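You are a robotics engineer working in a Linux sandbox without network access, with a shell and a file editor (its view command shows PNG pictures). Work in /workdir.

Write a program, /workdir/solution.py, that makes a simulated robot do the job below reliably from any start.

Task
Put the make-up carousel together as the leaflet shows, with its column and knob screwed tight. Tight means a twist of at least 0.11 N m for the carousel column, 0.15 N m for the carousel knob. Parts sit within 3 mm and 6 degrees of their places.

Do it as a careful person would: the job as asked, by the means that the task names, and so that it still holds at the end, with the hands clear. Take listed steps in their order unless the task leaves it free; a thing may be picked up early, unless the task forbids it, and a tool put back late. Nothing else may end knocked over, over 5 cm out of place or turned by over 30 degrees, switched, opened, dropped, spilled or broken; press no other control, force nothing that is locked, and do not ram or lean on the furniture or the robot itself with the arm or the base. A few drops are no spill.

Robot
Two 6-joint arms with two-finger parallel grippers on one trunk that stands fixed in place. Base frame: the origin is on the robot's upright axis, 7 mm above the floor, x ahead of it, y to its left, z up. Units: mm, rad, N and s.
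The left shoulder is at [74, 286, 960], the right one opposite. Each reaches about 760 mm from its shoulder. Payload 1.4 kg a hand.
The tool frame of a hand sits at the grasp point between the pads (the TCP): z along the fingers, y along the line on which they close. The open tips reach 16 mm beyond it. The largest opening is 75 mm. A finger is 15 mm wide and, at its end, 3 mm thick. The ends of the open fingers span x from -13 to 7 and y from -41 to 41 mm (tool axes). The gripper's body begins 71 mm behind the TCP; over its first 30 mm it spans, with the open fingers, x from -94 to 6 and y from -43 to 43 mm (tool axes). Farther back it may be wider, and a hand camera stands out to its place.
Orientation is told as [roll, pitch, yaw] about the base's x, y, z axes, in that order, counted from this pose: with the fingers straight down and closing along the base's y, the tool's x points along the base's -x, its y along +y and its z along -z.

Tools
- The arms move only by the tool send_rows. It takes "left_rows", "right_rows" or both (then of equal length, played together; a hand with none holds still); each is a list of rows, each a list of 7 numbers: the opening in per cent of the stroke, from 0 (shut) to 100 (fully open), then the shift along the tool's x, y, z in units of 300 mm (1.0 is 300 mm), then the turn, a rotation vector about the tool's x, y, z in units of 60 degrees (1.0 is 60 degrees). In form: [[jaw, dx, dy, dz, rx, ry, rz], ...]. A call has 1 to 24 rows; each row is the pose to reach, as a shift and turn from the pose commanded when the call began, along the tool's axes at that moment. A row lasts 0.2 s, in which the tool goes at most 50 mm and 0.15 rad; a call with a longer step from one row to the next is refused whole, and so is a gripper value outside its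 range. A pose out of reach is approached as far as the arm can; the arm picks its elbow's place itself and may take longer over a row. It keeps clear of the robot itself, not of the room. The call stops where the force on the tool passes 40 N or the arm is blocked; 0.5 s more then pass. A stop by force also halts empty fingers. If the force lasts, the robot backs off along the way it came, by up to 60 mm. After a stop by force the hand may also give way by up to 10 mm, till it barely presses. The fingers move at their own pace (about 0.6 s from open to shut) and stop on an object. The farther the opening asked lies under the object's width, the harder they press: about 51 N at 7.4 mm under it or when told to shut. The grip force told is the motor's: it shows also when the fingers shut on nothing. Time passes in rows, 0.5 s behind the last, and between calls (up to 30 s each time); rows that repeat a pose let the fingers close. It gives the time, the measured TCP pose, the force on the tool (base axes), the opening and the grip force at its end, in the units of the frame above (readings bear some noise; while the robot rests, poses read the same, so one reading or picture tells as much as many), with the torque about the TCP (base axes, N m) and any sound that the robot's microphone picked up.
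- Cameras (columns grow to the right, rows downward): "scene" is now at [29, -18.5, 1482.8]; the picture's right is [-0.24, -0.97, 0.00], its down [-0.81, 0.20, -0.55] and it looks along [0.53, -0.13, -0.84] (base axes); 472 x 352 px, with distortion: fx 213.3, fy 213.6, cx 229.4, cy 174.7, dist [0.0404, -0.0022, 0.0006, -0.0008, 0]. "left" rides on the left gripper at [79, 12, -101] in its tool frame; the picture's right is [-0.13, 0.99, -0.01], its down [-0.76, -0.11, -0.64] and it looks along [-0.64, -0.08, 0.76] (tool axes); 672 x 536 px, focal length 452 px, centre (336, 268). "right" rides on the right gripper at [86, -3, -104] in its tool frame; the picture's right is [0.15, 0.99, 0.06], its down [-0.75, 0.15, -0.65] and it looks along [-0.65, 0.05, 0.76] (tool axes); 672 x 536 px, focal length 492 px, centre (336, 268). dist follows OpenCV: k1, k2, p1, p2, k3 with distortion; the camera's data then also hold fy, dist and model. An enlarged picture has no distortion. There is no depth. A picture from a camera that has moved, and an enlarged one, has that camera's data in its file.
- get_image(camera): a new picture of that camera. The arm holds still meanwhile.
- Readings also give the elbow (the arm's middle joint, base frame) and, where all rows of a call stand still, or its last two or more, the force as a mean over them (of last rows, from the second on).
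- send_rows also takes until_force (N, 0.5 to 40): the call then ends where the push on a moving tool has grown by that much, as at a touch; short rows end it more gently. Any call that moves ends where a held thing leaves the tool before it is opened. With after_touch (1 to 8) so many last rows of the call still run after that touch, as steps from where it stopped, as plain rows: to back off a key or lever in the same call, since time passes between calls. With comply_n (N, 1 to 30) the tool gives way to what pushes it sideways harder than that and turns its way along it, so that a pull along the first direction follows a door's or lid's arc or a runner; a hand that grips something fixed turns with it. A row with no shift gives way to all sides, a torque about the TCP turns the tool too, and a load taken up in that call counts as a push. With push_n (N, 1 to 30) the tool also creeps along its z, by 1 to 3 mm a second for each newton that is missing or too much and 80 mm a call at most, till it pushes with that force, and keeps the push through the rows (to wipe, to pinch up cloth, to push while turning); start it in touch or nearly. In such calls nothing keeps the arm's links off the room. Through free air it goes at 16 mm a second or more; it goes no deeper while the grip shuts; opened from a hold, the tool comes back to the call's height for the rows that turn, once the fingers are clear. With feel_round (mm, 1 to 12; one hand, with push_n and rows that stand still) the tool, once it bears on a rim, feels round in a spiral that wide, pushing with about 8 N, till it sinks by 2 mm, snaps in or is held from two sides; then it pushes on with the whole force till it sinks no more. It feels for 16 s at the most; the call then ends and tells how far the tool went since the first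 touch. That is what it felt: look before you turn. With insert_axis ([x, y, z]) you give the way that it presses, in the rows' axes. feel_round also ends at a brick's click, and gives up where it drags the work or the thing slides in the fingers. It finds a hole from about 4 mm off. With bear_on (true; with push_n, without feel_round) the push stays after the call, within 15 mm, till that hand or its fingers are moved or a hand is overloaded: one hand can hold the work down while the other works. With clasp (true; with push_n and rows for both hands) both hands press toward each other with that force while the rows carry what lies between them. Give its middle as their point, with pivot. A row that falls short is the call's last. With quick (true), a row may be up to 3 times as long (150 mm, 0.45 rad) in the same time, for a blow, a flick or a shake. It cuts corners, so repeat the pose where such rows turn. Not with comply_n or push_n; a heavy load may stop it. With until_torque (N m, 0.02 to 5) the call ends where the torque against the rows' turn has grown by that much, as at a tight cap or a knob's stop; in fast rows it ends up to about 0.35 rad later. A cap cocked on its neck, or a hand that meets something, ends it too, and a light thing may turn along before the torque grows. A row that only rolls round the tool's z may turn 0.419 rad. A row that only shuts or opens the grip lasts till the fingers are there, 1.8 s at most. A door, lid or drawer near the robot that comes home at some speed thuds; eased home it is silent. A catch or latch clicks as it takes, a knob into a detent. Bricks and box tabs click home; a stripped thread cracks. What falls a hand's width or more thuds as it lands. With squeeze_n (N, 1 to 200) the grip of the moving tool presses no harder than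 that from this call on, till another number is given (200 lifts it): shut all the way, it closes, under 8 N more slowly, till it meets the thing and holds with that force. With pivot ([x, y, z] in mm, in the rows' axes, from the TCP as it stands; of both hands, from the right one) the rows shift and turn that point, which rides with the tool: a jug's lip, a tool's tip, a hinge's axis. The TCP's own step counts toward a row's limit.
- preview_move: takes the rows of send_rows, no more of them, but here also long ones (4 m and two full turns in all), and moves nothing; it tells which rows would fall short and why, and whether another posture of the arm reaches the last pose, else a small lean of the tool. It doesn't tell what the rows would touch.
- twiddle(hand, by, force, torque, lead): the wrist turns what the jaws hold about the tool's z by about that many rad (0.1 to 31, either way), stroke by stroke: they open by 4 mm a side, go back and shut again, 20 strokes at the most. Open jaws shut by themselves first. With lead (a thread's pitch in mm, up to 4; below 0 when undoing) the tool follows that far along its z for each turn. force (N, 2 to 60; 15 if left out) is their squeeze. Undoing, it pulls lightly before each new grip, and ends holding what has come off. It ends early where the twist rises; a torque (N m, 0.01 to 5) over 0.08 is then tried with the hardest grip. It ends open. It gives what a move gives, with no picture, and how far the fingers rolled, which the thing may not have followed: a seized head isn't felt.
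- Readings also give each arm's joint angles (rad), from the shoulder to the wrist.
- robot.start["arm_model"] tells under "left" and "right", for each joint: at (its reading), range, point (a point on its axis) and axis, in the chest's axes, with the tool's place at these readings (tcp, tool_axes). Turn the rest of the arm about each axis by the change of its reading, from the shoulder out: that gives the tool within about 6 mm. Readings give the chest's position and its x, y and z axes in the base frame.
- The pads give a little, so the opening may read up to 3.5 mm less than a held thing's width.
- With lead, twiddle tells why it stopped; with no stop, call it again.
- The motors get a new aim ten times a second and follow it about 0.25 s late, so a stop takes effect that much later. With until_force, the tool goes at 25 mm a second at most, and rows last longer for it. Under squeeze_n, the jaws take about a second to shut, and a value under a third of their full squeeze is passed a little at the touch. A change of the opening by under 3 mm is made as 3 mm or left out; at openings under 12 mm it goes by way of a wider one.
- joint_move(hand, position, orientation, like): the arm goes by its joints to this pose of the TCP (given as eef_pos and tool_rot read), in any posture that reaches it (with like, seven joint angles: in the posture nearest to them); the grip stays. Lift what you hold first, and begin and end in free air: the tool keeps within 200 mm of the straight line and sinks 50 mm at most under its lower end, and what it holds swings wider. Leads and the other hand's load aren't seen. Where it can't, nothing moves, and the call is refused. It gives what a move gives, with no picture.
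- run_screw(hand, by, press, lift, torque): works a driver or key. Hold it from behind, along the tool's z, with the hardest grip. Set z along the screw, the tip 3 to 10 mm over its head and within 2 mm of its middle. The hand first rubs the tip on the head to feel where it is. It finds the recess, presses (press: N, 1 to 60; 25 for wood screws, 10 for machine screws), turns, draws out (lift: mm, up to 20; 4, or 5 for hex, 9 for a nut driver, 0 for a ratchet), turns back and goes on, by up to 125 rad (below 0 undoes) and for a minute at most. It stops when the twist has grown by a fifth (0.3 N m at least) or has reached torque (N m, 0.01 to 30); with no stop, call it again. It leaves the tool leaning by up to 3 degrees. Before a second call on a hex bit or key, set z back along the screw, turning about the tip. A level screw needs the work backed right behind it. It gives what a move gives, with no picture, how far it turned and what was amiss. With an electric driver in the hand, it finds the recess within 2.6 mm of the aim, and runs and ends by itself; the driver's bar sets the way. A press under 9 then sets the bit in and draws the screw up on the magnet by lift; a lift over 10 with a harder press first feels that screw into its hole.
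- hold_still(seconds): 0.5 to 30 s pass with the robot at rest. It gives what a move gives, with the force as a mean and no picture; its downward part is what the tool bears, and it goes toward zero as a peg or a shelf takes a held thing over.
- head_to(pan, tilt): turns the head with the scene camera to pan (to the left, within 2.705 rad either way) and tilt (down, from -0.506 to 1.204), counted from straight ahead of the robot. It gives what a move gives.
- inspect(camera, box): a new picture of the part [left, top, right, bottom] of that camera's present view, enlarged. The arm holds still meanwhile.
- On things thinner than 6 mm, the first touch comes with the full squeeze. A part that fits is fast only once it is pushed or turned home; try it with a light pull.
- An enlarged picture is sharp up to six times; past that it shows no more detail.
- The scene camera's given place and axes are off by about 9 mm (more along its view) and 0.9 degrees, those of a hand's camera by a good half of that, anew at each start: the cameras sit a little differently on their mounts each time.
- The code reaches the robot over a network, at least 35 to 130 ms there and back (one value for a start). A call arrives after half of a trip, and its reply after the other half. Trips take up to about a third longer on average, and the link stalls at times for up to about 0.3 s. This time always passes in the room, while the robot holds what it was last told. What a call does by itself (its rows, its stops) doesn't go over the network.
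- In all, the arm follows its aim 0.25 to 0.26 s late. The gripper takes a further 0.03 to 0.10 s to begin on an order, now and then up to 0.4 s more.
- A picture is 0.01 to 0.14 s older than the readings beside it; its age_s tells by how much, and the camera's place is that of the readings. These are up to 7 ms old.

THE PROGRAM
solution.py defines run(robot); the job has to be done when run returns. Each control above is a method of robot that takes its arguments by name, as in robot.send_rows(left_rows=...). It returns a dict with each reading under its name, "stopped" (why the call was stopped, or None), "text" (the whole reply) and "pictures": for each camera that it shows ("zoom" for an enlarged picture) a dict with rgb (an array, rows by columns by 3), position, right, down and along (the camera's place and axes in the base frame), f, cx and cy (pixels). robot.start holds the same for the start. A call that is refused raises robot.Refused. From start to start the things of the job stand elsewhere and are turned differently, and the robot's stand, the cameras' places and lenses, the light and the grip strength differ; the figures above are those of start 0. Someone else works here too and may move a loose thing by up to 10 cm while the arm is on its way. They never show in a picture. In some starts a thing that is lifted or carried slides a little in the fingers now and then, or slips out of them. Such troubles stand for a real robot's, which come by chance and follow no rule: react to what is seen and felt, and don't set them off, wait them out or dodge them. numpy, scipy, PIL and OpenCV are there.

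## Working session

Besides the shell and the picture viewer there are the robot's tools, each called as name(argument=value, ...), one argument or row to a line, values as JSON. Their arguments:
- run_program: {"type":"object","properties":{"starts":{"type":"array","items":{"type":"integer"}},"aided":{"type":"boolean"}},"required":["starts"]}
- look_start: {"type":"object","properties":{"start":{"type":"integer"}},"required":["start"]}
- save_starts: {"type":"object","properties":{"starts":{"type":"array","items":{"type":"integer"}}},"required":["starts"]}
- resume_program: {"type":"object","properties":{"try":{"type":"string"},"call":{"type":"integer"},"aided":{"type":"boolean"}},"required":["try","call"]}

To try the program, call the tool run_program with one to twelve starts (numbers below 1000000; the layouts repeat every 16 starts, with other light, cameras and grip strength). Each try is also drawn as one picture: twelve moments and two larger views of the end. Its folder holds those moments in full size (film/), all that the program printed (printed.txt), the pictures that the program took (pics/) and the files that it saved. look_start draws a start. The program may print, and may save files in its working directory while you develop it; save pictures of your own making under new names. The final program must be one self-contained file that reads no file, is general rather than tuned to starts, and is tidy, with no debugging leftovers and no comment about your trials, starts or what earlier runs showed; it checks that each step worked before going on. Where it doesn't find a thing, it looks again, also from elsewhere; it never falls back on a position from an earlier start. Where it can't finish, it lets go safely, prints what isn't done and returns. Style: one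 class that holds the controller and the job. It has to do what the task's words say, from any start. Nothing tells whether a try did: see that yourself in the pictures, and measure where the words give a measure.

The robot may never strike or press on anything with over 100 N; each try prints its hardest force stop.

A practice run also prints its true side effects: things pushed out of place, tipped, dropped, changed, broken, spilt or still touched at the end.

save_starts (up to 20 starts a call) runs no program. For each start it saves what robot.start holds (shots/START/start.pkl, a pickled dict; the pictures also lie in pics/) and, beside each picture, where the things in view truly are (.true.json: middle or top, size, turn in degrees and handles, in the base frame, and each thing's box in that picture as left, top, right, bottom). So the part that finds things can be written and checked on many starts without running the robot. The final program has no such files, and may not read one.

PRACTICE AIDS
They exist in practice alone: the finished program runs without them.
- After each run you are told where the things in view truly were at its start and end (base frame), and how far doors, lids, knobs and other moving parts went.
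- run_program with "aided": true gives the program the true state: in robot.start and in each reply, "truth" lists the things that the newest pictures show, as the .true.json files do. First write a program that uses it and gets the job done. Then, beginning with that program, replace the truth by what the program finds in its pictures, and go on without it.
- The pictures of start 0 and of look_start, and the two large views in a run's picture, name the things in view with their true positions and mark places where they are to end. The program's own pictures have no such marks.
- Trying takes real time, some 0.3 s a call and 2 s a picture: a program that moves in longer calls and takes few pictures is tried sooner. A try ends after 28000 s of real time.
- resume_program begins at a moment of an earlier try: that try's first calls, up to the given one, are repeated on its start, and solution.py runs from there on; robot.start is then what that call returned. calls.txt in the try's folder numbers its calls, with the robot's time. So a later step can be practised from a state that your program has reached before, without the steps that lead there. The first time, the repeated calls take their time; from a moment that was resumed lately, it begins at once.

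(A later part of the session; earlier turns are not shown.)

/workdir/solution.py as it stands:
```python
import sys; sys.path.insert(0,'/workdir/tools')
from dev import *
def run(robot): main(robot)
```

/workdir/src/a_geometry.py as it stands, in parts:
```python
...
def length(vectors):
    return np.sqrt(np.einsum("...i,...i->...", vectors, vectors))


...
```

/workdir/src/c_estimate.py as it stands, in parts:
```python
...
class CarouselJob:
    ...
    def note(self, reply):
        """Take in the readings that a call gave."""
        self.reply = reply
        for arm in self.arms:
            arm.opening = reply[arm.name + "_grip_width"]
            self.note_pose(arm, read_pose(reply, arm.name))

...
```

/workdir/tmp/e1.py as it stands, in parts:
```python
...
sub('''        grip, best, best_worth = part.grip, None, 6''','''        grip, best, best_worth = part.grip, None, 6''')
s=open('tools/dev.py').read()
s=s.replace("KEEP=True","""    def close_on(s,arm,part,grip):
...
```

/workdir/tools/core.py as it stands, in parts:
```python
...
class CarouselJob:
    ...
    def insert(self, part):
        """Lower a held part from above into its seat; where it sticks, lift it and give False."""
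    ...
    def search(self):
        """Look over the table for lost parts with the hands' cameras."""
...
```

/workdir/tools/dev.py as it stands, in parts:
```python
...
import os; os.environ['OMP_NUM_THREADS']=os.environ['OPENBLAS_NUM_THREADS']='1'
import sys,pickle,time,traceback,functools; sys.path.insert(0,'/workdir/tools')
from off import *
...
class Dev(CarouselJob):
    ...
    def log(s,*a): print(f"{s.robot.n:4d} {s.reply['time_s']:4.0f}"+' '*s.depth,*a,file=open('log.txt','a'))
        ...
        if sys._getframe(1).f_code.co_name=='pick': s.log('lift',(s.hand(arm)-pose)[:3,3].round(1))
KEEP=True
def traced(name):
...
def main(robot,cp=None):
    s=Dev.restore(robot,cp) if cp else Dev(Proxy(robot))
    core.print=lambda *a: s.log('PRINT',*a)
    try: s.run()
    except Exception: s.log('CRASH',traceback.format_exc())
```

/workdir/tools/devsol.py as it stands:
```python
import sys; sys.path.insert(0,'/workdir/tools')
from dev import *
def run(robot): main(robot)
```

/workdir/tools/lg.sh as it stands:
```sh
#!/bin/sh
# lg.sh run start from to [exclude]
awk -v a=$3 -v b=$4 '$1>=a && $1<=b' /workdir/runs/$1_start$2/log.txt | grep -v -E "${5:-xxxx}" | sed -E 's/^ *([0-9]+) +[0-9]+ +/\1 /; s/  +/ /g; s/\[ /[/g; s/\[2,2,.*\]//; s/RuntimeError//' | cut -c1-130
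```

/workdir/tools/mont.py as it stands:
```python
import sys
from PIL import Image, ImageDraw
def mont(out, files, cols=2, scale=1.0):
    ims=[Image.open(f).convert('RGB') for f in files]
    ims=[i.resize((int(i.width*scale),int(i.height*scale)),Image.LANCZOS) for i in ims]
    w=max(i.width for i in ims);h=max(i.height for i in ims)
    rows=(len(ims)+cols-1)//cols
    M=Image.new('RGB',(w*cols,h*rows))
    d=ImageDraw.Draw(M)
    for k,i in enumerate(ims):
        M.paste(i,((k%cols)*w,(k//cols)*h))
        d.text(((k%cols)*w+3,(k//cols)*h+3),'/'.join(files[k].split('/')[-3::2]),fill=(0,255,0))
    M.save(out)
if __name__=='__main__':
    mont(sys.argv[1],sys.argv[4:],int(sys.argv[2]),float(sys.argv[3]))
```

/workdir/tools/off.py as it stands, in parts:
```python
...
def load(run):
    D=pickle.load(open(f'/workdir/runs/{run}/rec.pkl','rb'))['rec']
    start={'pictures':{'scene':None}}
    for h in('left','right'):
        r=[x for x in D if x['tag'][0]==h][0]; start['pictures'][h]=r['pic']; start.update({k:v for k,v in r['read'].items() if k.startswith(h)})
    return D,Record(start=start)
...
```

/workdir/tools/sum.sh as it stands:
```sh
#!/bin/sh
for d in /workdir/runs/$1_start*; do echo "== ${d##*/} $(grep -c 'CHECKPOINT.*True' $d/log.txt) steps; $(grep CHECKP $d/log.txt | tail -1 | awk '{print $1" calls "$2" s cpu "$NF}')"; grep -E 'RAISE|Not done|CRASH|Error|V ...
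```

run_program(
  starts=[0,2,3,4,5,6,7,8,12,13,14,15],
  aided=true,
)

```text
start 0: the program ran to its end; ended at 1274 s after 904 calls; force stops 0; side effects: none; picture: runs/022_start0/film.png
truly, at the start (base frame, mm): carousel foot middle [601.0, -100.0, 759.0], turned -175.0 degrees; ball ring middle [451.0, -197.0, 739.0], turned 116.0 degrees; lower carousel tier middle [639.0, 126.0, 759.0], turned 135.0 degrees; carousel divider middle [396.0, -267.0, 769.0], turned 165.0 degrees; carousel divider middle [401.0, -326.0, 769.0], turned 161.0 degrees; carousel divider middle [392.0, -351.0, 769.0], turned 167.0 degrees; carousel divider middle [390.0, -373.0, 769.0], turned 159.0 degrees; carousel divider middle [375.0, -421.0, 769.0], turned 167.0 degrees; carousel divider middle [368.0, -445.0, 769.0], turned 158.0 degrees; upper carousel tier middle [632.0, -409.0, 744.0], turned -130.0 degrees; brush cup middle [476.0, -48.0, 765.0], turned -19.0 degrees; brush cup middle [422.0, 77.0, 765.0], turned -4.0 degrees; brush cup middle [440.0, 255.0, 765.0], turned -122.0 degrees; carousel column middle [598.0, -259.0, 749.0], turned -162.0 degrees; carousel knob middle [423.0, 18.0, 748.0], turned 19.0 degrees; divider holder middle [388.0, -368.0, 745.0], turned -103.0 degrees
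truly, at the end (base frame, mm): lower carousel tier middle [427.0, -115.0, 786.0], turned 148.0 degrees; carousel divider middle [425.0, -175.0, 791.0], turned -92.0 degrees; carousel divider middle [429.0, -56.0, 791.0], turned -92.0 degrees; carousel divider middle [376.0, -83.0, 791.0], turned 148.0 degrees; carousel divider middle [375.0, -142.0, 791.0], turned -152.0 degrees; upper carousel tier middle [426.0, -115.0, 901.0], turned -152.0 degrees; brush cup middle [376.0, -113.0, 926.0], turned -32.0 degrees; brush cup middle [449.0, -160.0, 926.0], turned 70.0 degrees; brush cup middle [453.0, -72.0, 926.0], turned 131.0 degrees; carousel knob middle [427.0, -115.0, 923.0], turned -49.0 degrees; pink gift box right front ear middle [362.0, -744.0, 735.0], turned to -0.0 degrees (shut 90.0, open 0.0); boxed mascara middle [450.0, -611.0, 743.0], turned -6.0 degrees; bamboo tray middle [447.0, 643.0, 749.0], turned -51.0 degrees; divider holder middle [387.0, -368.0, 745.0], turned -103.0 degrees; pink gift box inner wall middle [479.0, -698.0, 735.0], turned to -0.0 degrees (shut 90.0, open 0.0); pink gift box right side middle [351.0, -851.0, 735.0], turned to 0.0 degrees (shut 90.0, open 0.0)
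truly, parts that move: pink gift box right front ear turns from 90 (shut) to 0 (open) degrees: -0 at the start, -0 to -0 on the way, -0 at the end; pink gift box inner wall turns from 90 (shut) to 0 (open) degrees: -0 at the start, -0 to -0 on the way, -0 at the end; pink gift box right side turns from 90 (shut) to 0 (open) degrees: 0 at the start, 0 to 0 on the way, 0 at the end

start 2: the program ran to its end; ended at 1408 s after 1043 calls; force stops 1, the hardest at 40 N; side effects: none; picture: runs/022_start2/film.png
truly, at the start (base frame, mm): carousel foot middle [461.0, -151.0, 767.0], turned 79.0 degrees; ball ring middle [481.0, -508.0, 749.0], turned 175.0 degrees; lower carousel tier middle [718.0, -5.0, 767.0], turned 172.0 degrees; carousel divider middle [462.0, -337.0, 775.0], turned 143.0 degrees; carousel divider middle [430.0, -351.0, 775.0], turned 137.0 degrees; carousel divider middle [446.0, -392.0, 775.0], turned 163.0 degrees; carousel divider middle [420.0, -423.0, 775.0], turned 156.0 degrees; carousel divider middle [377.0, -434.0, 775.0], turned 146.0 degrees; carousel divider middle [383.0, -473.0, 775.0], turned 145.0 degrees; upper carousel tier middle [632.0, -348.0, 753.0], turned 124.0 degrees; brush cup middle [473.0, 228.0, 772.0], turned 115.0 degrees; brush cup middle [582.0, 19.0, 772.0], turned -142.0 degrees; brush cup middle [585.0, 204.0, 772.0], turned -152.0 degrees; carousel column middle [558.0, 146.0, 758.0], turned 10.0 degrees; carousel knob middle [445.0, -26.0, 757.0], turned -133.0 degrees; divider holder middle [416.0, -415.0, 754.0], turned -122.0 degrees
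truly, at the end (base frame, mm): lower carousel tier middle [441.0, -99.0, 790.0], turned -106.0 degrees; carousel divider middle [455.0, -48.0, 795.0], turned -105.0 degrees; carousel divider middle [390.0, -112.0, 795.0], turned -166.0 degrees; carousel divider middle [427.0, -150.0, 795.0], turned -106.0 degrees; carousel divider middle [404.0, -61.0, 795.0], turned 134.0 degrees; upper carousel tier middle [440.0, -99.0, 893.0], turned -164.0 degrees; brush cup middle [452.0, -142.0, 916.0], turned 5.0 degrees; brush cup middle [396.0, -88.0, 916.0], turned -92.0 degrees; brush cup middle [471.0, -66.0, 916.0], turned 104.0 degrees; carousel knob middle [441.0, -99.0, 913.0], turned 127.0 degrees; pink gift box right front ear middle [330.0, -747.0, 745.0], turned to -0.0 degrees (shut 90.0, open 0.0); boxed mascara middle [441.0, -576.0, 755.0], turned 1.0 degrees; divider holder middle [416.0, -415.0, 754.0], turned -122.0 degrees; pink gift box inner wall middle [451.0, -711.0, 745.0], turned to -0.0 degrees (shut 90.0, open 0.0); pink gift box right side middle [311.0, -853.0, 745.0], turned to 0.0 degrees (shut 90.0, open 0.0); pink gift box wall top middle [446.0, -739.0, 745.0], turned to -0.0 degrees (shut 90.0, open 0.0)
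truly, parts that move: pink gift box right front ear turns from 90 (shut) to 0 (open) degrees: -0 at the start, -0 to -0 on the way, -0 at the end; pink gift box inner wall turns from 90 (shut) to 0 (open) degrees: -0 at the start, -0 to -0 on the way, -0 at the end; pink gift box right side turns from 90 (shut) to 0 (open) degrees: 0 at the start, 0 to 0 on the way, 0 at the end; pink gift box wall top turns from 90 (shut) to 0 (open) degrees: -0 at the start, -0 to -0 on the way, -0 at the end

start 3: the program ran to its end; ended at 1254 s after 910 calls; force stops 0; side effects: none; picture: runs/022_start3/film.png
truly, at the start (base frame, mm): carousel foot middle [509.0, -73.0, 769.0], turned 44.0 degrees; ball ring middle [504.0, -256.0, 751.0], turned -180.0 degrees; lower carousel tier middle [590.0, 285.0, 769.0], turned -83.0 degrees; carousel divider middle [364.0, -214.0, 778.0], turned 0.0 degrees; carousel divider middle [378.0, -235.0, 778.0], turned -179.0 degrees; carousel divider middle [360.0, -260.0, 778.0], turned -177.0 degrees; carousel divider middle [361.0, -286.0, 778.0], turned -5.0 degrees; carousel divider middle [368.0, -344.0, 778.0], turned -177.0 degrees; carousel divider middle [372.0, -379.0, 778.0], turned 172.0 degrees; upper carousel tier middle [708.0, -316.0, 755.0], turned -25.0 degrees; brush cup middle [374.0, 274.0, 775.0], turned 3.0 degrees; brush cup middle [450.0, 119.0, 775.0], turned 42.0 degrees; brush cup middle [439.0, 359.0, 775.0], turned -117.0 degrees; carousel column middle [693.0, 6.0, 760.0], turned 86.0 degrees; carousel knob middle [392.0, 96.0, 759.0], turned -12.0 degrees; divider holder middle [379.0, -284.0, 756.0], turned -89.0 degrees
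truly, at the end (base frame, mm): lower carousel tier middle [408.0, -75.0, 793.0], turned -18.0 degrees; carousel divider middle [397.0, -22.0, 798.0], turned 102.0 degrees; carousel divider middle [368.0, -111.0, 798.0], turned -138.0 degrees; carousel divider middle [357.0, -58.0, 798.0], turned 162.0 degrees; upper carousel tier middle [408.0, -75.0, 897.0], turned 42.0 degrees; brush cup middle [452.0, -66.0, 921.0], turned -66.0 degrees; brush cup middle [394.0, -119.0, 921.0], turned 82.0 degrees; brush cup middle [377.0, -42.0, 921.0], turned 57.0 degrees; carousel knob middle [408.0, -75.0, 918.0], turned -130.0 degrees; pink gift box right front ear middle [370.0, -637.0, 747.0], turned to -0.0 degrees (shut 90.0, open 0.0); pink gift box right side middle [361.0, -744.0, 747.0], turned to 0.0 degrees (shut 90.0, open 0.0); boxed mascara middle [434.0, -462.0, 756.0], turned -32.0 degrees; bamboo tray middle [417.0, 752.0, 763.0], turned -49.0 degrees; pink gift box inner wall middle [485.0, -588.0, 747.0], turned to -0.0 degrees (shut 90.0, open 0.0); pink gift box wall top middle [483.0, -616.0, 747.0], turned to -0.0 degrees (shut 90.0, open 0.0); pink gift box front wall middle [481.0, -645.0, 747.0], turned to -0.0 degrees (shut 90.0, open 0.0)
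truly, parts that move: pink gift box right front ear turns from 90 (shut) to 0 (open) degrees: -0 at the start, -0 to -0 on the way, -0 at the end; pink gift box right side turns from 90 (shut) to 0 (open) degrees: 0 at the start, 0 to 0 on the way, 0 at the end; pink gift box inner wall turns from 90 (shut) to 0 (open) degrees: -0 at the start, -0 to -0 on the way, -0 at the end; pink gift box wall top turns from 90 (shut) to 0 (open) degrees: -0 at the start, -0 to -0 on the way, -0 at the end; pink gift box front wall turns from 90 (shut) to 0 (open) degrees: -0 at the start, -0 to -0 on the way, -0 at the end

start 4: the program ran to its end; ended at 1201 s after 914 calls; force stops 0; side effects: none; picture: runs/022_start4/film.png
truly, at the start (base frame, mm): carousel foot middle [605.0, 53.0, 755.0], turned 85.0 degrees; ball ring middle [435.0, 123.0, 737.0], turned 119.0 degrees; lower carousel tier middle [562.0, 310.0, 755.0], turned -38.0 degrees; carousel divider middle [463.0, -171.0, 764.0], turned -159.0 degrees; carousel divider middle [486.0, -205.0, 764.0], turned -154.0 degrees; carousel divider middle [502.0, -230.0, 764.0], turned -157.0 degrees; carousel divider middle [510.0, -258.0, 764.0], turned -162.0 degrees; carousel divider middle [505.0, -302.0, 764.0], turned -164.0 degrees; carousel divider middle [530.0, -325.0, 764.0], turned -163.0 degrees; upper carousel tier middle [732.0, -175.0, 742.0], turned -132.0 degrees; brush cup middle [415.0, 202.0, 761.0], turned 166.0 degrees; brush cup middle [359.0, 390.0, 761.0], turned -112.0 degrees; brush cup middle [370.0, 458.0, 761.0], turned -2.0 degrees; carousel column middle [429.0, -78.0, 746.0], turned -11.0 degrees; carousel knob middle [432.0, 59.0, 745.0], turned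 -97.0 degrees; pink gift box right front ear middle [526.0, -538.0, 733.0], turned to -0.0 degrees (shut 90.0, open 0.0)
truly, at the end (base frame, mm): lower carousel tier middle [448.0, -10.0, 780.0], turned -32.0 degrees; carousel divider middle [450.0, 43.0, 784.0], turned -91.0 degrees; carousel divider middle [403.0, 18.0, 784.0], turned 148.0 degrees; carousel divider middle [447.0, -63.0, 784.0], turned -92.0 degrees; carousel divider middle [401.0, -35.0, 784.0], turned -152.0 degrees; upper carousel tier middle [448.0, -10.0, 884.0], turned -33.0 degrees; brush cup middle [469.0, -51.0, 908.0], turned -136.0 degrees; brush cup middle [402.0, -8.0, 908.0], turned 96.0 degrees; brush cup middle [473.0, 28.0, 908.0], turned 175.0 degrees; carousel knob middle [448.0, -10.0, 904.0], turned -110.0 degrees; bamboo tray middle [284.0, 830.0, 749.0], turned -37.0 degrees; pink gift box right front ear middle [526.0, -538.0, 733.0], turned to -0.0 degrees (shut 90.0, open 0.0)
truly, parts that move: pink gift box right front ear turns from 90 (shut) to 0 (open) degrees: -0 at the start, -0 to -0 on the way, -0 at the end

start 5: the program ran to its end; ended at 679 s after 567 calls; force stops 0; side effects: none; picture: runs/022_start5/film.png
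truly, at the start (base frame, mm): carousel foot middle [524.0, 145.0, 764.0], turned -95.0 degrees; ball ring middle [410.0, 78.0, 745.0], turned -147.0 degrees; lower carousel tier middle [571.0, 388.0, 764.0], turned 5.0 degrees; carousel divider middle [444.0, -117.0, 773.0], turned 9.0 degrees; carousel divider middle [437.0, -163.0, 773.0], turned 178.0 degrees; carousel divider middle [455.0, -184.0, 773.0], turned -171.0 degrees; carousel divider middle [437.0, -206.0, 773.0], turned -178.0 degrees; carousel divider middle [465.0, -252.0, 773.0], turned -171.0 degrees; carousel divider middle [446.0, -271.0, 773.0], turned -172.0 degrees; upper carousel tier middle [644.0, -82.0, 750.0], turned 176.0 degrees; brush cup middle [695.0, 95.0, 770.0], turned 24.0 degrees; brush cup middle [371.0, 197.0, 770.0], turned -68.0 degrees; brush cup middle [416.0, 265.0, 770.0], turned -59.0 degrees; carousel column middle [682.0, 214.0, 755.0], turned 141.0 degrees; carousel knob middle [516.0, -42.0, 754.0], turned 7.0 degrees; bamboo tray middle [242.0, 814.0, 757.0], turned -35.0 degrees
truly, at the end (base frame, mm): carousel foot middle [435.0, 64.0, 764.0], turned -95.0 degrees; lower carousel tier middle [435.0, 64.0, 789.0], turned 30.0 degrees; carousel divider middle [386.0, 92.0, 794.0], turned -30.0 degrees; carousel divider middle [482.0, 92.0, 794.0], turned -150.0 degrees; carousel divider middle [434.0, 120.0, 794.0], turned -90.0 degrees; carousel divider middle [387.0, 36.0, 794.0], turned -149.0 degrees; carousel divider middle [483.0, 37.0, 794.0], turned 150.0 degrees; carousel divider middle [435.0, 8.0, 794.0], turned -90.0 degrees; upper carousel tier middle [644.0, -82.0, 750.0], turned 176.0 degrees; brush cup middle [371.0, 197.0, 770.0],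 turned -68.0 degrees; brush cup middle [416.0, 265.0, 770.0], turned -59.0 degrees; carousel column middle [435.0, 64.0, 859.0], turned -178.0 degrees; carousel knob middle [516.0, -42.0, 754.0], turned 7.0 degrees; divider holder middle [457.0, -199.0, 751.0], turned -81.0 degrees
truly, parts that move: pink gift box right front ear turns from 90 (shut) to 0 (open) degrees: -0 at the start, -0 to -0 on the way, -0 at the end

start 6: the program ran to its end; ended at 1301 s after 996 calls; force stops 0; side effects: none; picture: runs/022_start6/film.png
truly, at the start (base frame, mm): carousel foot middle [530.0, -2.0, 757.0], turned -29.0 degrees; ball ring middle [728.0, 77.0, 737.0], turned 0.0 degrees; lower carousel tier middle [646.0, 286.0, 757.0], turned -75.0 degrees; carousel divider middle [468.0, -185.0, 767.0], turned 177.0 degrees; carousel divider middle [449.0, -221.0, 767.0], turned -178.0 degrees; carousel divider middle [441.0, -270.0, 767.0], turned 175.0 degrees; carousel divider middle [436.0, -293.0, 767.0], turned 178.0 degrees; carousel divider middle [430.0, -353.0, 767.0], turned 175.0 degrees; carousel divider middle [431.0, -380.0, 767.0], turned -5.0 degrees; upper carousel tier middle [741.0, -314.0, 742.0], turned 118.0 degrees; brush cup middle [452.0, 310.0, 763.0], turned 91.0 degrees; brush cup middle [470.0, 225.0, 763.0], turned 162.0 degrees; brush cup middle [397.0, 395.0, 763.0], turned 123.0 degrees; carousel column middle [653.0, -144.0, 747.0], turned -1.0 degrees; carousel knob middle [378.0, 122.0, 746.0], turned -45.0 degrees; pink gift box right front ear middle [439.0, -617.0, 732.0], turned to -0.0 degrees (shut 90.0, open 0.0)
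truly, at the end (base frame, mm): lower carousel tier middle [438.0, -63.0, 784.0], turned -61.0 degrees; carousel divider middle [409.0, -9.0, 789.0], turned 119.0 degrees; carousel divider middle [379.0, -61.0, 789.0], turned 179.0 degrees; carousel divider middle [407.0, -113.0, 789.0], turned -121.0 degrees; carousel divider middle [470.0, -11.0, 789.0], turned 59.0 degrees; upper carousel tier middle [438.0, -63.0, 900.0], turned 179.0 degrees; brush cup middle [394.0, -37.0, 926.0], turned -75.0 degrees; brush cup middle [482.0, -39.0, 926.0], turned -110.0 degrees; brush cup middle [436.0, -114.0, 926.0], turned 1.0 degrees; carousel knob middle [438.0, -63.0, 923.0], turned 2.0 degrees; pink gift box right front ear middle [439.0, -617.0, 732.0], turned to -0.0 degrees (shut 90.0, open 0.0); bamboo tray middle [367.0, 771.0, 747.0], turned -44.0 degrees; pink gift box right side middle [440.0, -724.0, 732.0], turned to 0.0 degrees (shut 90.0, open 0.0); boxed mascara middle [492.0, -422.0, 741.0], turned 35.0 degrees
truly, parts that move: pink gift box right front ear turns from 90 (shut) to 0 (open) degrees: -0 at the start, -0 to -0 on the way, -0 at the end; pink gift box right side turns from 90 (shut) to 0 (open) degrees: 0 at the start, 0 to 0 on the way, 0 at the end

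start 7: the program ran to its end; ended at 529 s after 408 calls; force stops 0; side effects: spin fin is still touched; picture: runs/022_start7/film.png
truly, at the start (base frame, mm): carousel foot middle [675.0, -159.0, 766.0], turned 88.0 degrees; ball ring middle [449.0, -200.0, 747.0], turned -110.0 degrees; lower carousel tier middle [643.0, 90.0, 766.0], turned -92.0 degrees; carousel divider middle [448.0, -298.0, 776.0], turned 167.0 degrees; carousel divider middle [430.0, -344.0, 776.0], turned 178.0 degrees; carousel divider middle [432.0, -367.0, 776.0], turned 167.0 degrees; carousel divider middle [422.0, -387.0, 776.0], turned 170.0 degrees; carousel divider middle [416.0, -421.0, 776.0], turned -9.0 degrees; carousel divider middle [409.0, -471.0, 776.0], turned -13.0 degrees; upper carousel tier middle [597.0, -381.0, 752.0], turned -3.0 degrees; brush cup middle [565.0, 200.0, 772.0], turned 25.0 degrees; brush cup middle [471.0, 54.0, 772.0], turned 27.0 degrees; brush cup middle [406.0, 108.0, 772.0], turned -128.0 degrees; carousel column middle [469.0, -115.0, 757.0], turned -71.0 degrees; carousel knob middle [479.0, 138.0, 755.0], turned -154.0 degrees; bamboo tray middle [425.0, 607.0, 758.0], turned -47.0 degrees
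truly, at the end (base frame, mm): lower carousel tier middle [463.0, -80.0, 792.0], turned -74.0 degrees; carousel divider middle [447.0, -25.0, 798.0], turned -74.0 degrees; carousel divider middle [479.0, -137.0, 798.0], turned 106.0 degrees; carousel divider middle [433.0, -367.0, 1046.0], turned 167.0 degrees; carousel divider middle [423.0, -122.0, 798.0], turned -134.0 degrees; carousel divider middle [406.0, -66.0, 798.0], turned -14.0 degrees; carousel divider middle [409.0, -470.0, 776.0], turned -13.0 degrees; upper carousel tier middle [597.0, -381.0, 752.0], turned -3.0 degrees; brush cup middle [565.0, 200.0, 772.0], turned 25.0 degrees; brush cup middle [471.0, 54.0, 772.0], turned 27.0 degrees; brush cup middle [406.0, 108.0, 772.0], turned -128.0 degrees; carousel column middle [433.0, 209.0, 756.0], turned -161.0 degrees; carousel knob middle [479.0, 138.0, 755.0], turned -154.0 degrees; divider holder middle [428.0, -384.0, 753.0], turned -103.0 degrees; bamboo tray middle [425.0, 607.0, 758.0], turned -47.0 degrees; hair towel middle [206.0, 870.0, 774.0], its own corners [[87.0, 906.0, 744.0], [221.0, 879.0, 744.0], [262.0, 777.0, 744.0], [165.0, 965.0, 745.0]], 18% lying open

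start 8: the program ran to its end; ended at 1219 s after 921 calls; force stops 0; side effects: none; picture: runs/022_start8/film.png
truly, at the start (base frame, mm): carousel foot middle [535.0, -48.0, 757.0], turned 153.0 degrees; ball ring middle [454.0, 227.0, 739.0], turned 164.0 degrees; lower carousel tier middle [653.0, 287.0, 757.0], turned 32.0 degrees; carousel divider middle [454.0, -218.0, 767.0], turned -157.0 degrees; carousel divider middle [455.0, -250.0, 767.0], turned -170.0 degrees; carousel divider middle [464.0, -280.0, 767.0], turned -168.0 degrees; carousel divider middle [492.0, -337.0, 767.0], turned -172.0 degrees; carousel divider middle [508.0, -370.0, 767.0], turned -170.0 degrees; carousel divider middle [508.0, -395.0, 767.0], turned 15.0 degrees; upper carousel tier middle [659.0, -256.0, 743.0], turned -153.0 degrees; brush cup middle [704.0, 31.0, 764.0], turned 142.0 degrees; brush cup middle [521.0, 311.0, 764.0], turned -112.0 degrees; brush cup middle [423.0, 344.0, 764.0], turned 166.0 degrees; carousel column middle [403.0, -81.0, 748.0], turned 105.0 degrees; carousel knob middle [656.0, -46.0, 747.0], turned 87.0 degrees; pink gift box right front ear middle [382.0, -621.0, 734.0], turned to -0.0 degrees (shut 90.0, open 0.0)
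truly, at the end (base frame, mm): lower carousel tier middle [416.0, -109.0, 783.0], turned 46.0 degrees; carousel divider middle [361.0, -95.0, 788.0], turned 166.0 degrees; carousel divider middle [377.0, -149.0, 788.0], turned -134.0 degrees; carousel divider middle [401.0, -54.0, 788.0], turned -74.0 degrees; upper carousel tier middle [416.0, -109.0, 893.0], turned -134.0 degrees; brush cup middle [450.0, -142.0, 918.0], turned 127.0 degrees; brush cup middle [427.0, -62.0, 918.0], turned -110.0 degrees; brush cup middle [368.0, -122.0, 918.0], turned 60.0 degrees; carousel knob middle [416.0, -109.0, 914.0], turned -74.0 degrees; boxed mascara middle [392.0, -512.0, 744.0], turned 41.0 degrees; pink gift box right front ear middle [382.0, -621.0, 734.0], turned to -0.0 degrees (shut 90.0, open 0.0); pink gift box right side middle [375.0, -728.0, 734.0], turned to 0.0 degrees (shut 90.0, open 0.0); bamboo tray middle [427.0, 768.0, 750.0], turned -49.0 degrees; pink gift box wall top middle [496.0, -600.0, 734.0], turned to -0.0 degrees (shut 90.0, open 0.0); pink gift box inner wall middle [498.0, -572.0, 734.0], turned to -0.0 degrees (shut 90.0, open 0.0); pink gift box front wall middle [494.0, -629.0, 734.0], turned to -0.0 degrees (shut 90.0, open 0.0)
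truly, parts that move: pink gift box right front ear turns from 90 (shut) to 0 (open) degrees: -0 at the start, -0 to -0 on the way, -0 at the end; pink gift box right side turns from 90 (shut) to 0 (open) degrees: 0 at the start, 0 to 0 on the way, 0 at the end; pink gift box wall top turns from 90 (shut) to 0 (open) degrees: -0 at the start, -0 to -0 on the way, -0 at the end; pink gift box inner wall turns from 90 (shut) to 0 (open) degrees: -0 at the start, -0 to -0 on the way, -0 at the end; pink gift box front wall turns from 90 (shut) to 0 (open) degrees: -0 at the start, -0 to -0 on the way, -0 at the end

start 12: the program ran to its end; ended at 1359 s after 997 calls; force stops 0; side effects: none; picture: runs/022_start12/film.png
truly, at the start (base frame, mm): carousel foot middle [561.0, -117.0, 759.0], turned -78.0 degrees; ball ring middle [674.0, -199.0, 740.0], turned 128.0 degrees; lower carousel tier middle [643.0, 121.0, 759.0], turned -8.0 degrees; carousel divider middle [431.0, -300.0, 768.0], turned -5.0 degrees; carousel divider middle [423.0, -344.0, 768.0], turned 176.0 degrees; carousel divider middle [428.0, -381.0, 768.0], turned 169.0 degrees; carousel divider middle [422.0, -400.0, 768.0], turned -6.0 degrees; carousel divider middle [423.0, -421.0, 768.0], turned 179.0 degrees; carousel divider middle [416.0, -467.0, 768.0], turned -5.0 degrees; upper carousel tier middle [594.0, -335.0, 745.0], turned 98.0 degrees; brush cup middle [431.0, 123.0, 765.0], turned -122.0 degrees; brush cup middle [572.0, 288.0, 765.0], turned 68.0 degrees; brush cup middle [477.0, 292.0, 765.0], turned -80.0 degrees; carousel column middle [445.0, 58.0, 750.0], turned 149.0 degrees; carousel knob middle [679.0, -91.0, 748.0], turned -143.0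 degrees; pink gift box right front ear middle [308.0, -684.0, 736.0], turned to -0.0 degrees (shut 90.0, open 0.0)
truly, at the end (base frame, mm): lower carousel tier middle [401.0, -138.0, 783.0], turned -65.0 degrees; carousel divider middle [370.0, -182.0, 788.0], turned -125.0 degrees; carousel divider middle [378.0, -87.0, 788.0], turned -65.0 degrees; carousel divider middle [347.0, -133.0, 788.0], turned -5.0 degrees; carousel divider middle [433.0, -93.0, 788.0], turned 55.0 degrees; upper carousel tier middle [402.0, -137.0, 890.0], turned 147.0 degrees; brush cup middle [424.0, -175.0, 913.0], turned -132.0 degrees; brush cup middle [355.0, -136.0, 913.0], turned -53.0 degrees; brush cup middle [424.0, -97.0, 913.0], turned -55.0 degrees; carousel knob middle [401.0, -138.0, 910.0], turned -18.0 degrees; pink gift box right front ear middle [308.0, -684.0, 736.0], turned to -0.0 degrees (shut 90.0, open 0.0); boxed mascara middle [402.0, -551.0, 745.0], turned -14.0 degrees; pink gift box right side middle [288.0, -789.0, 736.0], turned to 0.0 degrees (shut 90.0, open 0.0); pink gift box inner wall middle [428.0, -648.0, 736.0], turned to -0.0 degrees (shut 90.0, open 0.0); pink gift box wall top middle [423.0, -676.0, 736.0], turned to -0.0 degrees (shut 90.0, open 0.0); pink gift box front wall middle [418.0, -704.0, 736.0], turned to -0.0 degrees (shut 90.0, open 0.0)
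truly, parts that move: pink gift box right front ear turns from 90 (shut) to 0 (open) degrees: -0 at the start, -0 to -0 on the way, -0 at the end; pink gift box right side turns from 90 (shut) to 0 (open) degrees: 0 at the start, 0 to 0 on the way, 0 at the end; pink gift box inner wall turns from 90 (shut) to 0 (open) degrees: -0 at the start, -0 to -0 on the way, -0 at the end; pink gift box wall top turns from 90 (shut) to 0 (open) degrees: -0 at the start, -0 to -0 on the way, -0 at the end; pink gift box front wall turns from 90 (shut) to 0 (open) degrees: -0 at the start, -0 to -0 on the way, -0 at the end

start 13: the program ran to its end; ended at 1189 s after 892 calls; force stops 0; side effects: none; picture: runs/022_start13/film.png
truly, at the start (base frame, mm): carousel foot middle [624.0, -129.0, 768.0], turned 154.0 degrees; ball ring middle [484.0, -98.0, 749.0], turned 78.0 degrees; lower carousel tier middle [664.0, 157.0, 768.0], turned 28.0 degrees; carousel divider middle [362.0, -252.0, 777.0], turned -4.0 degrees; carousel divider middle [352.0, -302.0, 777.0], turned 171.0 degrees; carousel divider middle [358.0, -336.0, 777.0], turned 169.0 degrees; carousel divider middle [355.0, -357.0, 777.0], turned 176.0 degrees; carousel divider middle [333.0, -379.0, 777.0], turned -179.0 degrees; carousel divider middle [350.0, -427.0, 777.0], turned -4.0 degrees; upper carousel tier middle [568.0, -357.0, 753.0], turned -29.0 degrees; brush cup middle [518.0, 5.0, 774.0], turned -75.0 degrees; brush cup middle [411.0, 163.0, 774.0], turned -144.0 degrees; brush cup middle [464.0, 221.0, 774.0], turned -86.0 degrees; carousel column middle [429.0, -190.0, 759.0], turned 0.0 degrees; carousel knob middle [435.0, 289.0, 757.0], turned 142.0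 degrees; divider holder middle [356.0, -340.0, 754.0], turned -94.0 degrees
truly, at the end (base frame, mm): lower carousel tier middle [411.0, -119.0, 794.0], turned -77.0 degrees; carousel divider middle [370.0, -157.0, 799.0], turned 43.0 degrees; carousel divider middle [398.0, -63.0, 799.0], turned -76.0 degrees; carousel divider middle [357.0, -102.0, 799.0], turned -17.0 degrees; upper carousel tier middle [412.0, -118.0, 904.0], turned -16.0 degrees; brush cup middle [425.0, -71.0, 929.0], turned -37.0 degrees; brush cup middle [444.0, -153.0, 929.0], turned 138.0 degrees; brush cup middle [364.0, -129.0, 929.0], turned -40.0 degrees; carousel knob middle [411.0, -119.0, 926.0], turned 25.0 degrees; pink gift box right front ear middle [314.0, -687.0, 745.0], turned to -0.0 degrees (shut 90.0, open 0.0); boxed mascara middle [407.0, -516.0, 753.0], turned -25.0 degrees; pink gift box right side middle [296.0, -793.0, 745.0], turned to 0.0 degrees (shut 90.0, open 0.0); pink gift box inner wall middle [434.0, -649.0, 745.0], turned to -0.0 degrees (shut 90.0, open 0.0); pink gift box wall top middle [429.0, -677.0, 745.0], turned to -0.0 degrees (shut 90.0, open 0.0); divider holder middle [356.0, -340.0, 754.0], turned -94.0 degrees; pink gift box front wall middle [425.0, -706.0, 745.0], turned to -0.0 degrees (shut 90.0, open 0.0)
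truly, parts that move: pink gift box right front ear turns from 90 (shut) to 0 (open) degrees: -0 at the start, -0 to -0 on the way, -0 at the end; pink gift box right side turns from 90 (shut) to 0 (open) degrees: 0 at the start, 0 to 0 on the way, 0 at the end; pink gift box inner wall turns from 90 (shut) to 0 (open) degrees: -0 at the start, -0 to -0 on the way, -0 at the end; pink gift box wall top turns from 90 (shut) to 0 (open) degrees: -0 at the start, -0 to -0 on the way, -0 at the end; pink gift box front wall turns from 90 (shut) to 0 (open) degrees: -0 at the start, -0 to -0 on the way, -0 at the end

start 14: the program ran to its end; ended at 159 s after 130 calls; force stops 0; side effects: none; picture: runs/022_start14/film.png
truly, at the start (base frame, mm): carousel foot middle [560.0, 164.0, 753.0], turned -12.0 degrees; ball ring middle [477.0, 16.0, 736.0], turned 5.0 degrees; lower carousel tier middle [498.0, 441.0, 753.0], turned 95.0 degrees; carousel divider middle [486.0, -101.0, 761.0], turned -148.0 degrees; carousel divider middle [498.0, -127.0, 761.0], turned -145.0 degrees; carousel divider middle [487.0, -170.0, 761.0], turned -149.0 degrees; carousel divider middle [527.0, -206.0, 761.0], turned -149.0 degrees; carousel divider middle [548.0, -235.0, 761.0], turned -155.0 degrees; carousel divider middle [564.0, -249.0, 761.0], turned 32.0 degrees; upper carousel tier middle [679.0, -76.0, 740.0], turned 170.0 degrees; brush cup middle [361.0, 213.0, 759.0], turned 153.0 degrees; brush cup middle [297.0, 353.0, 759.0], turned 172.0 degrees; brush cup middle [338.0, 454.0, 759.0], turned -16.0 degrees; carousel column middle [392.0, -45.0, 743.0], turned -164.0 degrees; carousel knob middle [563.0, 284.0, 743.0], turned 167.0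 degrees; pink gift box right front ear middle [579.0, -509.0, 732.0], turned to -0.0 degrees (shut 90.0, open 0.0)
truly, at the end (base frame, mm): carousel foot middle [560.0, 164.0, 753.0], turned -12.0 degrees; ball ring middle [477.0, 16.0, 736.0], turned 5.0 degrees; lower carousel tier middle [498.0, 441.0, 753.0], turned 95.0 degrees; carousel divider middle [486.0, -101.0, 761.0], turned -148.0 degrees; carousel divider middle [498.0, -127.0, 761.0], turned -145.0 degrees; carousel divider middle [487.0, -170.0, 761.0], turned -149.0 degrees; carousel divider middle [527.0, -206.0, 761.0], turned -149.0 degrees; carousel divider middle [548.0, -235.0, 761.0], turned -155.0 degrees; carousel divider middle [564.0, -249.0, 761.0], turned 32.0 degrees; upper carousel tier middle [679.0, -76.0, 740.0], turned 170.0 degrees; brush cup middle [361.0, 213.0, 759.0], turned 153.0 degrees; brush cup middle [297.0, 353.0, 759.0], turned 172.0 degrees; brush cup middle [338.0, 454.0, 759.0], turned -16.0 degrees; carousel column middle [392.0, -45.0, 743.0], turned -164.0 degrees; carousel knob middle [563.0, 284.0, 743.0], turned 167.0 degrees
truly, parts that move: pink gift box right front ear turns from 90 (shut) to 0 (open) degrees: -0 at the start, -0 to -0 on the way, -0 at the end

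start 15: the program ran to its end; ended at 863 s after 898 calls; force stops 0; side effects: spin fin is still touched; picture: runs/022_start15/film.png
truly, at the start (base frame, mm): carousel foot middle [569.0, -68.0, 771.0], turned 163.0 degrees; ball ring middle [341.0, -261.0, 753.0], turned 75.0 degrees; lower carousel tier middle [629.0, 177.0, 771.0], turned 3.0 degrees; carousel divider middle [435.0, -290.0, 780.0], turned -19.0 degrees; carousel divider middle [440.0, -312.0, 780.0], turned 156.0 degrees; carousel divider middle [409.0, -361.0, 780.0], turned 165.0 degrees; carousel divider middle [396.0, -375.0, 780.0], turned 163.0 degrees; carousel divider middle [373.0, -426.0, 780.0], turned 166.0 degrees; carousel divider middle [380.0, -448.0, 780.0], turned -19.0 degrees; upper carousel tier middle [578.0, -357.0, 757.0], turned -157.0 degrees; brush cup middle [505.0, 308.0, 777.0], turned 57.0 degrees; brush cup middle [431.0, 56.0, 777.0], turned 111.0 degrees; brush cup middle [591.0, 57.0, 777.0], turned -34.0 degrees; carousel column middle [532.0, -178.0, 762.0], turned 160.0 degrees; carousel knob middle [400.0, -58.0, 761.0], turned 13.0 degrees; boxed mascara middle [364.0, -522.0, 757.0], turned -29.0 degrees
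truly, at the end (base frame, mm): lower carousel tier middle [409.0, -128.0, 796.0], turned -73.0 degrees; carousel divider middle [456.0, -140.0, 832.0], turned -15.0 degrees; carousel divider middle [425.0, -180.0, 801.0], turned -73.0 degrees; carousel divider middle [372.0, -168.0, 801.0], turned -133.0 degrees; carousel divider middle [356.0, -116.0, 801.0], turned 167.0 degrees; carousel divider middle [394.0, -77.0, 801.0], turned -73.0 degrees; carousel divider middle [379.0, -450.0, 780.0], turned -19.0 degrees; upper carousel tier middle [578.0, -357.0, 757.0], turned -157.0 degrees; brush cup middle [505.0, 308.0, 777.0], turned 57.0 degrees; brush cup middle [431.0, 56.0, 777.0], turned 111.0 degrees; brush cup middle [591.0, 57.0, 777.0], turned -34.0 degrees; carousel column middle [549.0, -242.0, 762.0], turned 61.0 degrees; divider holder middle [406.0, -370.0, 758.0], turned -109.0 degrees; boxed mascara middle [364.0, -522.0, 757.0], turned -29.0 degrees; carousel leaflet middle [847.0, -30.0, 880.0], turned -114.0 degrees; lash pack middle [511.0, -562.0, 757.0], turned -8.0 degrees
truly, parts that move: pink gift box right front ear turns from 90 (shut) to 0 (open) degrees: -0 at the start, -0 to -0 on the way, -0 at the end
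```

```bash
cd /workdir && tools/sum.sh 022 110 | head -100
```

```text
== 022_start0 19 steps; 904 calls 1273 s cpu 62
== 022_start12 19 steps; 997 calls 1358 s cpu 67
32 70 Refused('it found no way there; nothing moved')
508 610 ("the divider isn't where it should be")
== 022_start13 19 steps; 892 calls 1189 s cpu 65
31 66 ('the right arm fell short')
== 022_start14 0 steps; 130 calls 158 s cpu 17
20 36 Refused('it found no way there; nothing moved')
42 61 ('the left arm fell short')
61 77 ("the left arm was stopped: stopped in row 15 (left hand): the arm was blocked (arm near the robot's bo
84 103 Refused('it found no way there; nothing moved')
107 132 ('the left arm fell short')
130 158 Refused('it found no way there; nothing moved')
130 158 PRINT Not done: finding the parts, placing the foot, fitting the ring, fitting the lower tier, fittin
== 022_start15 8 steps; 898 calls 863 s cpu 62
52 95 ("the column isn't where it should be")
6  447 503 ("the divider doesn't go into its seat")
898 863 PRINT Not done: fitting the divider, fitting the divider, fitting the column, tightening the column, 
== 022_start2 19 steps; 1043 calls 1408 s cpu 66
79 138 ('the right arm was stopped: stopped in row 5 (right hand): the held thing left the tool; the commande
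677 886 ('the right arm was stopped: stopped in row 1 (right hand): the force on the tool passed its limit at
== 022_start3 19 steps; 910 calls 1253 s cpu 64
== 022_start4 19 steps; 914 calls 1201 s cpu 61
866 1151 ("the cup isn't where it should be")
== 022_start5 11 steps; 567 calls 679 s cpu 43
2  514 615 ('the left arm fell short')
525 627 ('the right arm fell short')
2  556 667 ('the left arm fell short')
567 679 ('the right arm fell short')
567 679 PRINT Not done: tightening the column, fitting the upper tier, fitting the knob, tightening the knob,
== 022_start6 19 steps; 996 calls 1300 s cpu 63
720 893 ('the right arm fell short')
== 022_start7 8 steps; 408 calls 528 s cpu 33
91 167 ("the foot isn't where it should be")
6  403 522 ("the divider can't be put in place as it is held")
408 528 PRINT Not done: fitting the divider, fitting the divider, fitting the column, tightening the column, 
== 022_start8 19 steps; 921 calls 1219 s cpu 64
607 771 ('the knob has moved')
```

```bash
cd /workdir
cp -r src src_022; python tools/mont.py tmp/a.png 1 0.6 runs/022_start0/film.png; ls runs/022_start0/film
```

```text
00_0s.png
01_44s.png
02_102s.png
03_144s.png
04_203s.png
05_313s.png
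06_435s.png
07_669s.png
08_785s.png
09_916s.png
10_1138s.png
11_1274s.png
```

View /workdir/tmp/a.png

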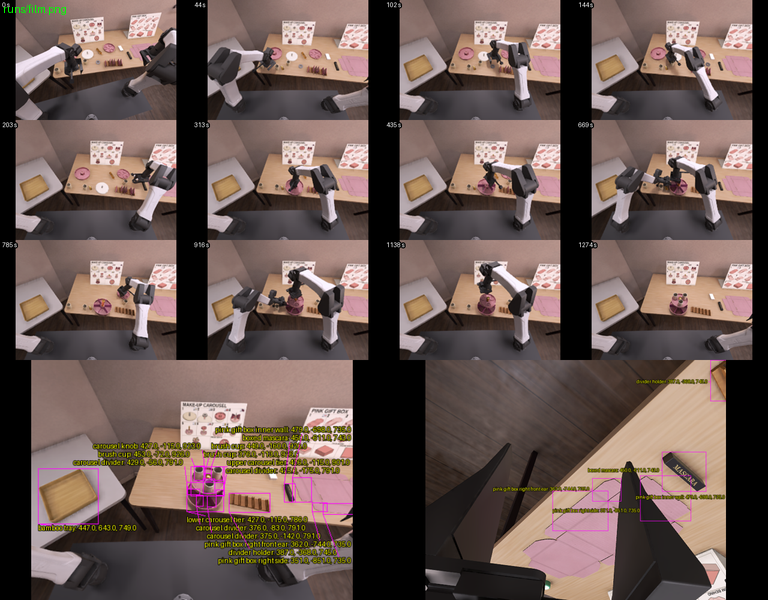

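```bash
cd /workdir && cat > tools/tq.sh <<'E'
#!/bin/sh
# per screw: first-step torque of each stroke, last stroke in full
for d in /workdir/runs/$1_start*; do echo -n "${d##*_} "; awk '/run_down/{printf " | %s:", $5; f=1} f&&/ jaw /{printf " /"} f&&/sweep 2 /{printf " %s", $5} /check_seat|RAISE/{f=0} END{print ""}' $d/log.txt | sed 's/ 0\./ ./g; s/\/ /\//g'; done
E
chmod +x tools/tq.sh; tools/tq.sh 022 | cut -c1-330; grep -h "blocked" runs/022_start14/log.txt | head -1 | cut -c1-330; tools/lg.sh 022 5 505 526 | head -24; tools/lg.sh 022 2 668 678 | head -14;  tools/lg.sh 022 6 712 721 | head
```

```text
start0  | column: /.05 /.07 /-0.01 /.1 /.05 /.07 /1.21 | knob: /.1 /.1 /.1 /.09 /.1 /.08 /.05 /.09 /.05 /.02 /.1 /.56
start12  | column: /.08 /.06 /.07 /.08 /.07 /.49 | knob: /.11 /.06 /.1 /.08 /.08 /.08 /.08 /-0.03 /.09 /.66
start13  | column: /.09 /.07 /.08 /.06 /.85 | knob: /.04 /.09 /.04 /.06 /.06 /.04 /.06 /.07 /.07 /.48
start14 
start15 
start2  | column: /.04 /.08 /.07 /.01 /.06 /.09 /1.21 | knob: /.09 /.05 /.06 /.05 /.07 /.08 /.08 /.08 /.48
start3  | column: /.02 /.02 /.02 /.08 /.06 /.02 /.38 .81 | knob: /.07 /.03 /.08 /.08 /.01 /.05 /.07 /.09 /.04 /.08 /.01 /.42 .36 .74
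start4  | column: /.11 /.04 /.06 /.08 /.07 /.06 /.11 /.04 /.62 | knob: /.09 /.06 /.09 /.02 /.09 /.05 /.09 /.11 /.04 /.09 /.11 /.09 /.08 /.04 /.03 /.31 .57
start5  | column: /.09 | column: /.09
start6  | column: /.04 /.07 /.11 /.04 /.08 /.67 | knob: | knob: /.04 /.05 /.12 /.06 /.08 /.05 /.04 /.09 /.07 /.03 /.03 /.08 /.05 /.44
start7 
start8  | column: /.04 /.08 /.04 /-0.05 /.05 /.08 /.46 | knob: /.06 /.08 /.09 /.07 /.07 /.09 /.06 /.06 /.08 /.07 /.39 .58
  61   77  RAISE RuntimeError("the left arm was stopped: stopped in row 15 (left hand): the arm was blocked (arm near the robot's body); the commanded pose is now the measured one")
506 look l 0.7 low76 div63 div59 col66 cup74 cup55 cup68(1.7,0d)
508 settled 0 [-1.1 0.3 -1.2] 0.5d lag [-0. -1. 1.] room 0.01
509 look l 0.5 low76 div69 div61 div71 col66 cup74 cup51
510 settled 0 [-0.4 -0.5 -2. ] 0.2d lag [-0. -1. 3.] room 0.08
510 settled 0 [-0.4 -0.5 -2. ] 0.2d lag [-0. -1. 3.] room 0.08
511 jaw 28.4 59.2
512 sweep 2 0.09 59.1 [0. -0. -2.] 
514 RAISE ('the left arm fell short')
514 PRINT Trouble: the left arm fell short.
514 recover
514 withdraw left
518 RAISE ('the left arm fell short')
518 PRINT Trouble: the left arm fell short.
518 recover
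518 withdraw left
521 withdraw right
525 RAISE ('the right arm fell short')
525 PRINT Trouble: the right arm fell short.
525 recover
525 withdraw right
676 settled 10 [0.7 -0.6 2. ] 0.7d lag [-9. 6. -26.] room 0.53
677 RAISE ('the right arm was stopped: stopped in row 1 (right hand): the force on the tool passed its limit at 40 N (the readings
677 PRINT Trouble: the right arm was stopped: stopped in row 1 (right hand): the force on the tool passed its limit at 40 N (the r
677 recover
677 withdraw right
715 settled 10 [16.5 10. 0.9] 4.7d lag [-9. -5. -23.] room 0.01
716 look r 1.8 upp44 kno71 cup65
720 RAISE ('the right arm fell short')
720 PRINT Trouble: the right arm fell short.
720 recover
720 withdraw right
```

```bash
cd /workdir && python - <<'E'
s=open('tools/dev.py').read()
s=s.replace("KEEP=True","""    def note(s,reply):
        super().note(reply)
        t=reply.get('text','')
        for l in t.split('\\n'):
            if re.search('out of reach|sound|heard|crack|thud|click|blocked',l) and hasattr(s.robot,'n'):
                s.log('TEXT',l[:420])
                if 'reach' in l or 'blocked' in l: s.log('JOINTS',*[a.joints.round(2) for a in s.arms])
KEEP=True""").replace("import sys,pickle","import re,sys,pickle")
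s+='''
def resume(robot):
    import glob
    """resume from the checkpoint named in /workdir/tmp/resume.txt whose time matches"""
    best=None
    for f in open('/workdir/tmp/resume.txt').read().split():
        d=pickle.load(open(f,'rb'))[1]; e=abs(d['reply']['time_s']-robot.start['time_s'])+length(np.subtract(d['reply']['right_eef_pos'],robot.start['right_eef_pos']))*10
        if best is None or e<best[0]: best=(e,f)
    main(robot,best[1])
'''
open('tools/dev.py','w').write(s)
open('tools/devsol.py','w').write('''import sys; sys.path.insert(0,'/workdir/tools')
from dev import *
def run(robot): resume(robot) if robot.start['time_s']>1 else main(robot)
''')
E
cp tools/devsol.py solution.py; grep CHECKP runs/022_start5/log.txt | tail -2; grep CHECKP runs/022_start7/log.txt | tail -2;  grep CHECKP runs/022_start15/log.txt | tail -2; ls runs/022_start5/cp4*; head -c 600 runs/022_start14/printed.txt
```

```text
 493  584 CHECKPOINT lay_on ('column',) True cpu 38
 567  679 CHECKPOINT screw ('column',) False cpu 43
 380  497 CHECKPOINT lay_on ('divider',) True cpu 32
 408  528 CHECKPOINT lay_on ('divider',) False cpu 33
 338  409 CHECKPOINT lay_on ('divider',) True cpu 30
 898  863 CHECKPOINT lay_on ('divider',) False cpu 62
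runs/022_start5/cp441.pkl
runs/022_start5/cp46.pkl
runs/022_start5/cp493.pkl
```

run_program(
  starts=[14],
  aided=true,
)

```text
start 14: the program ran to its end; ended at 162 s after 132 calls; force stops 0; side effects: none; picture: runs/023_start14/film.png
truly, at the start (base frame, mm): carousel foot middle [560.0, 164.0, 753.0], turned -12.0 degrees; ball ring middle [477.0, 16.0, 736.0], turned 5.0 degrees; lower carousel tier middle [498.0, 441.0, 753.0], turned 95.0 degrees; carousel divider middle [486.0, -101.0, 761.0], turned -148.0 degrees; carousel divider middle [498.0, -127.0, 761.0], turned -145.0 degrees; carousel divider middle [487.0, -170.0, 761.0], turned -149.0 degrees; carousel divider middle [527.0, -206.0, 761.0], turned -149.0 degrees; carousel divider middle [548.0, -235.0, 761.0], turned -155.0 degrees; carousel divider middle [564.0, -249.0, 761.0], turned 32.0 degrees; upper carousel tier middle [679.0, -76.0, 740.0], turned 170.0 degrees; brush cup middle [361.0, 213.0, 759.0], turned 153.0 degrees; brush cup middle [297.0, 353.0, 759.0], turned 172.0 degrees; brush cup middle [338.0, 454.0, 759.0], turned -16.0 degrees; carousel column middle [392.0, -45.0, 743.0], turned -164.0 degrees; carousel knob middle [563.0, 284.0, 743.0], turned 167.0 degrees; pink gift box right front ear middle [579.0, -509.0, 732.0], turned to -0.0 degrees (shut 90.0, open 0.0)
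truly, at the end (base frame, mm): carousel foot middle [560.0, 164.0, 753.0], turned -12.0 degrees; ball ring middle [477.0, 16.0, 736.0], turned 5.0 degrees; lower carousel tier middle [498.0, 441.0, 753.0], turned 95.0 degrees; carousel divider middle [486.0, -101.0, 761.0], turned -148.0 degrees; carousel divider middle [498.0, -127.0, 761.0], turned -145.0 degrees; carousel divider middle [487.0, -170.0, 761.0], turned -149.0 degrees; carousel divider middle [527.0, -206.0, 761.0], turned -149.0 degrees; carousel divider middle [548.0, -235.0, 761.0], turned -155.0 degrees; carousel divider middle [564.0, -249.0, 761.0], turned 32.0 degrees; upper carousel tier middle [679.0, -76.0, 740.0], turned 170.0 degrees; brush cup middle [361.0, 213.0, 759.0], turned 153.0 degrees; brush cup middle [297.0, 353.0, 759.0], turned 172.0 degrees; brush cup middle [338.0, 454.0, 759.0], turned -16.0 degrees; carousel column middle [392.0, -45.0, 743.0], turned -164.0 degrees; carousel knob middle [563.0, 284.0, 743.0], turned 167.0 degrees
truly, parts that move: pink gift box right front ear turns from 90 (shut) to 0 (open) degrees: -0 at the start, -0 to -0 on the way, -0 at the end
```

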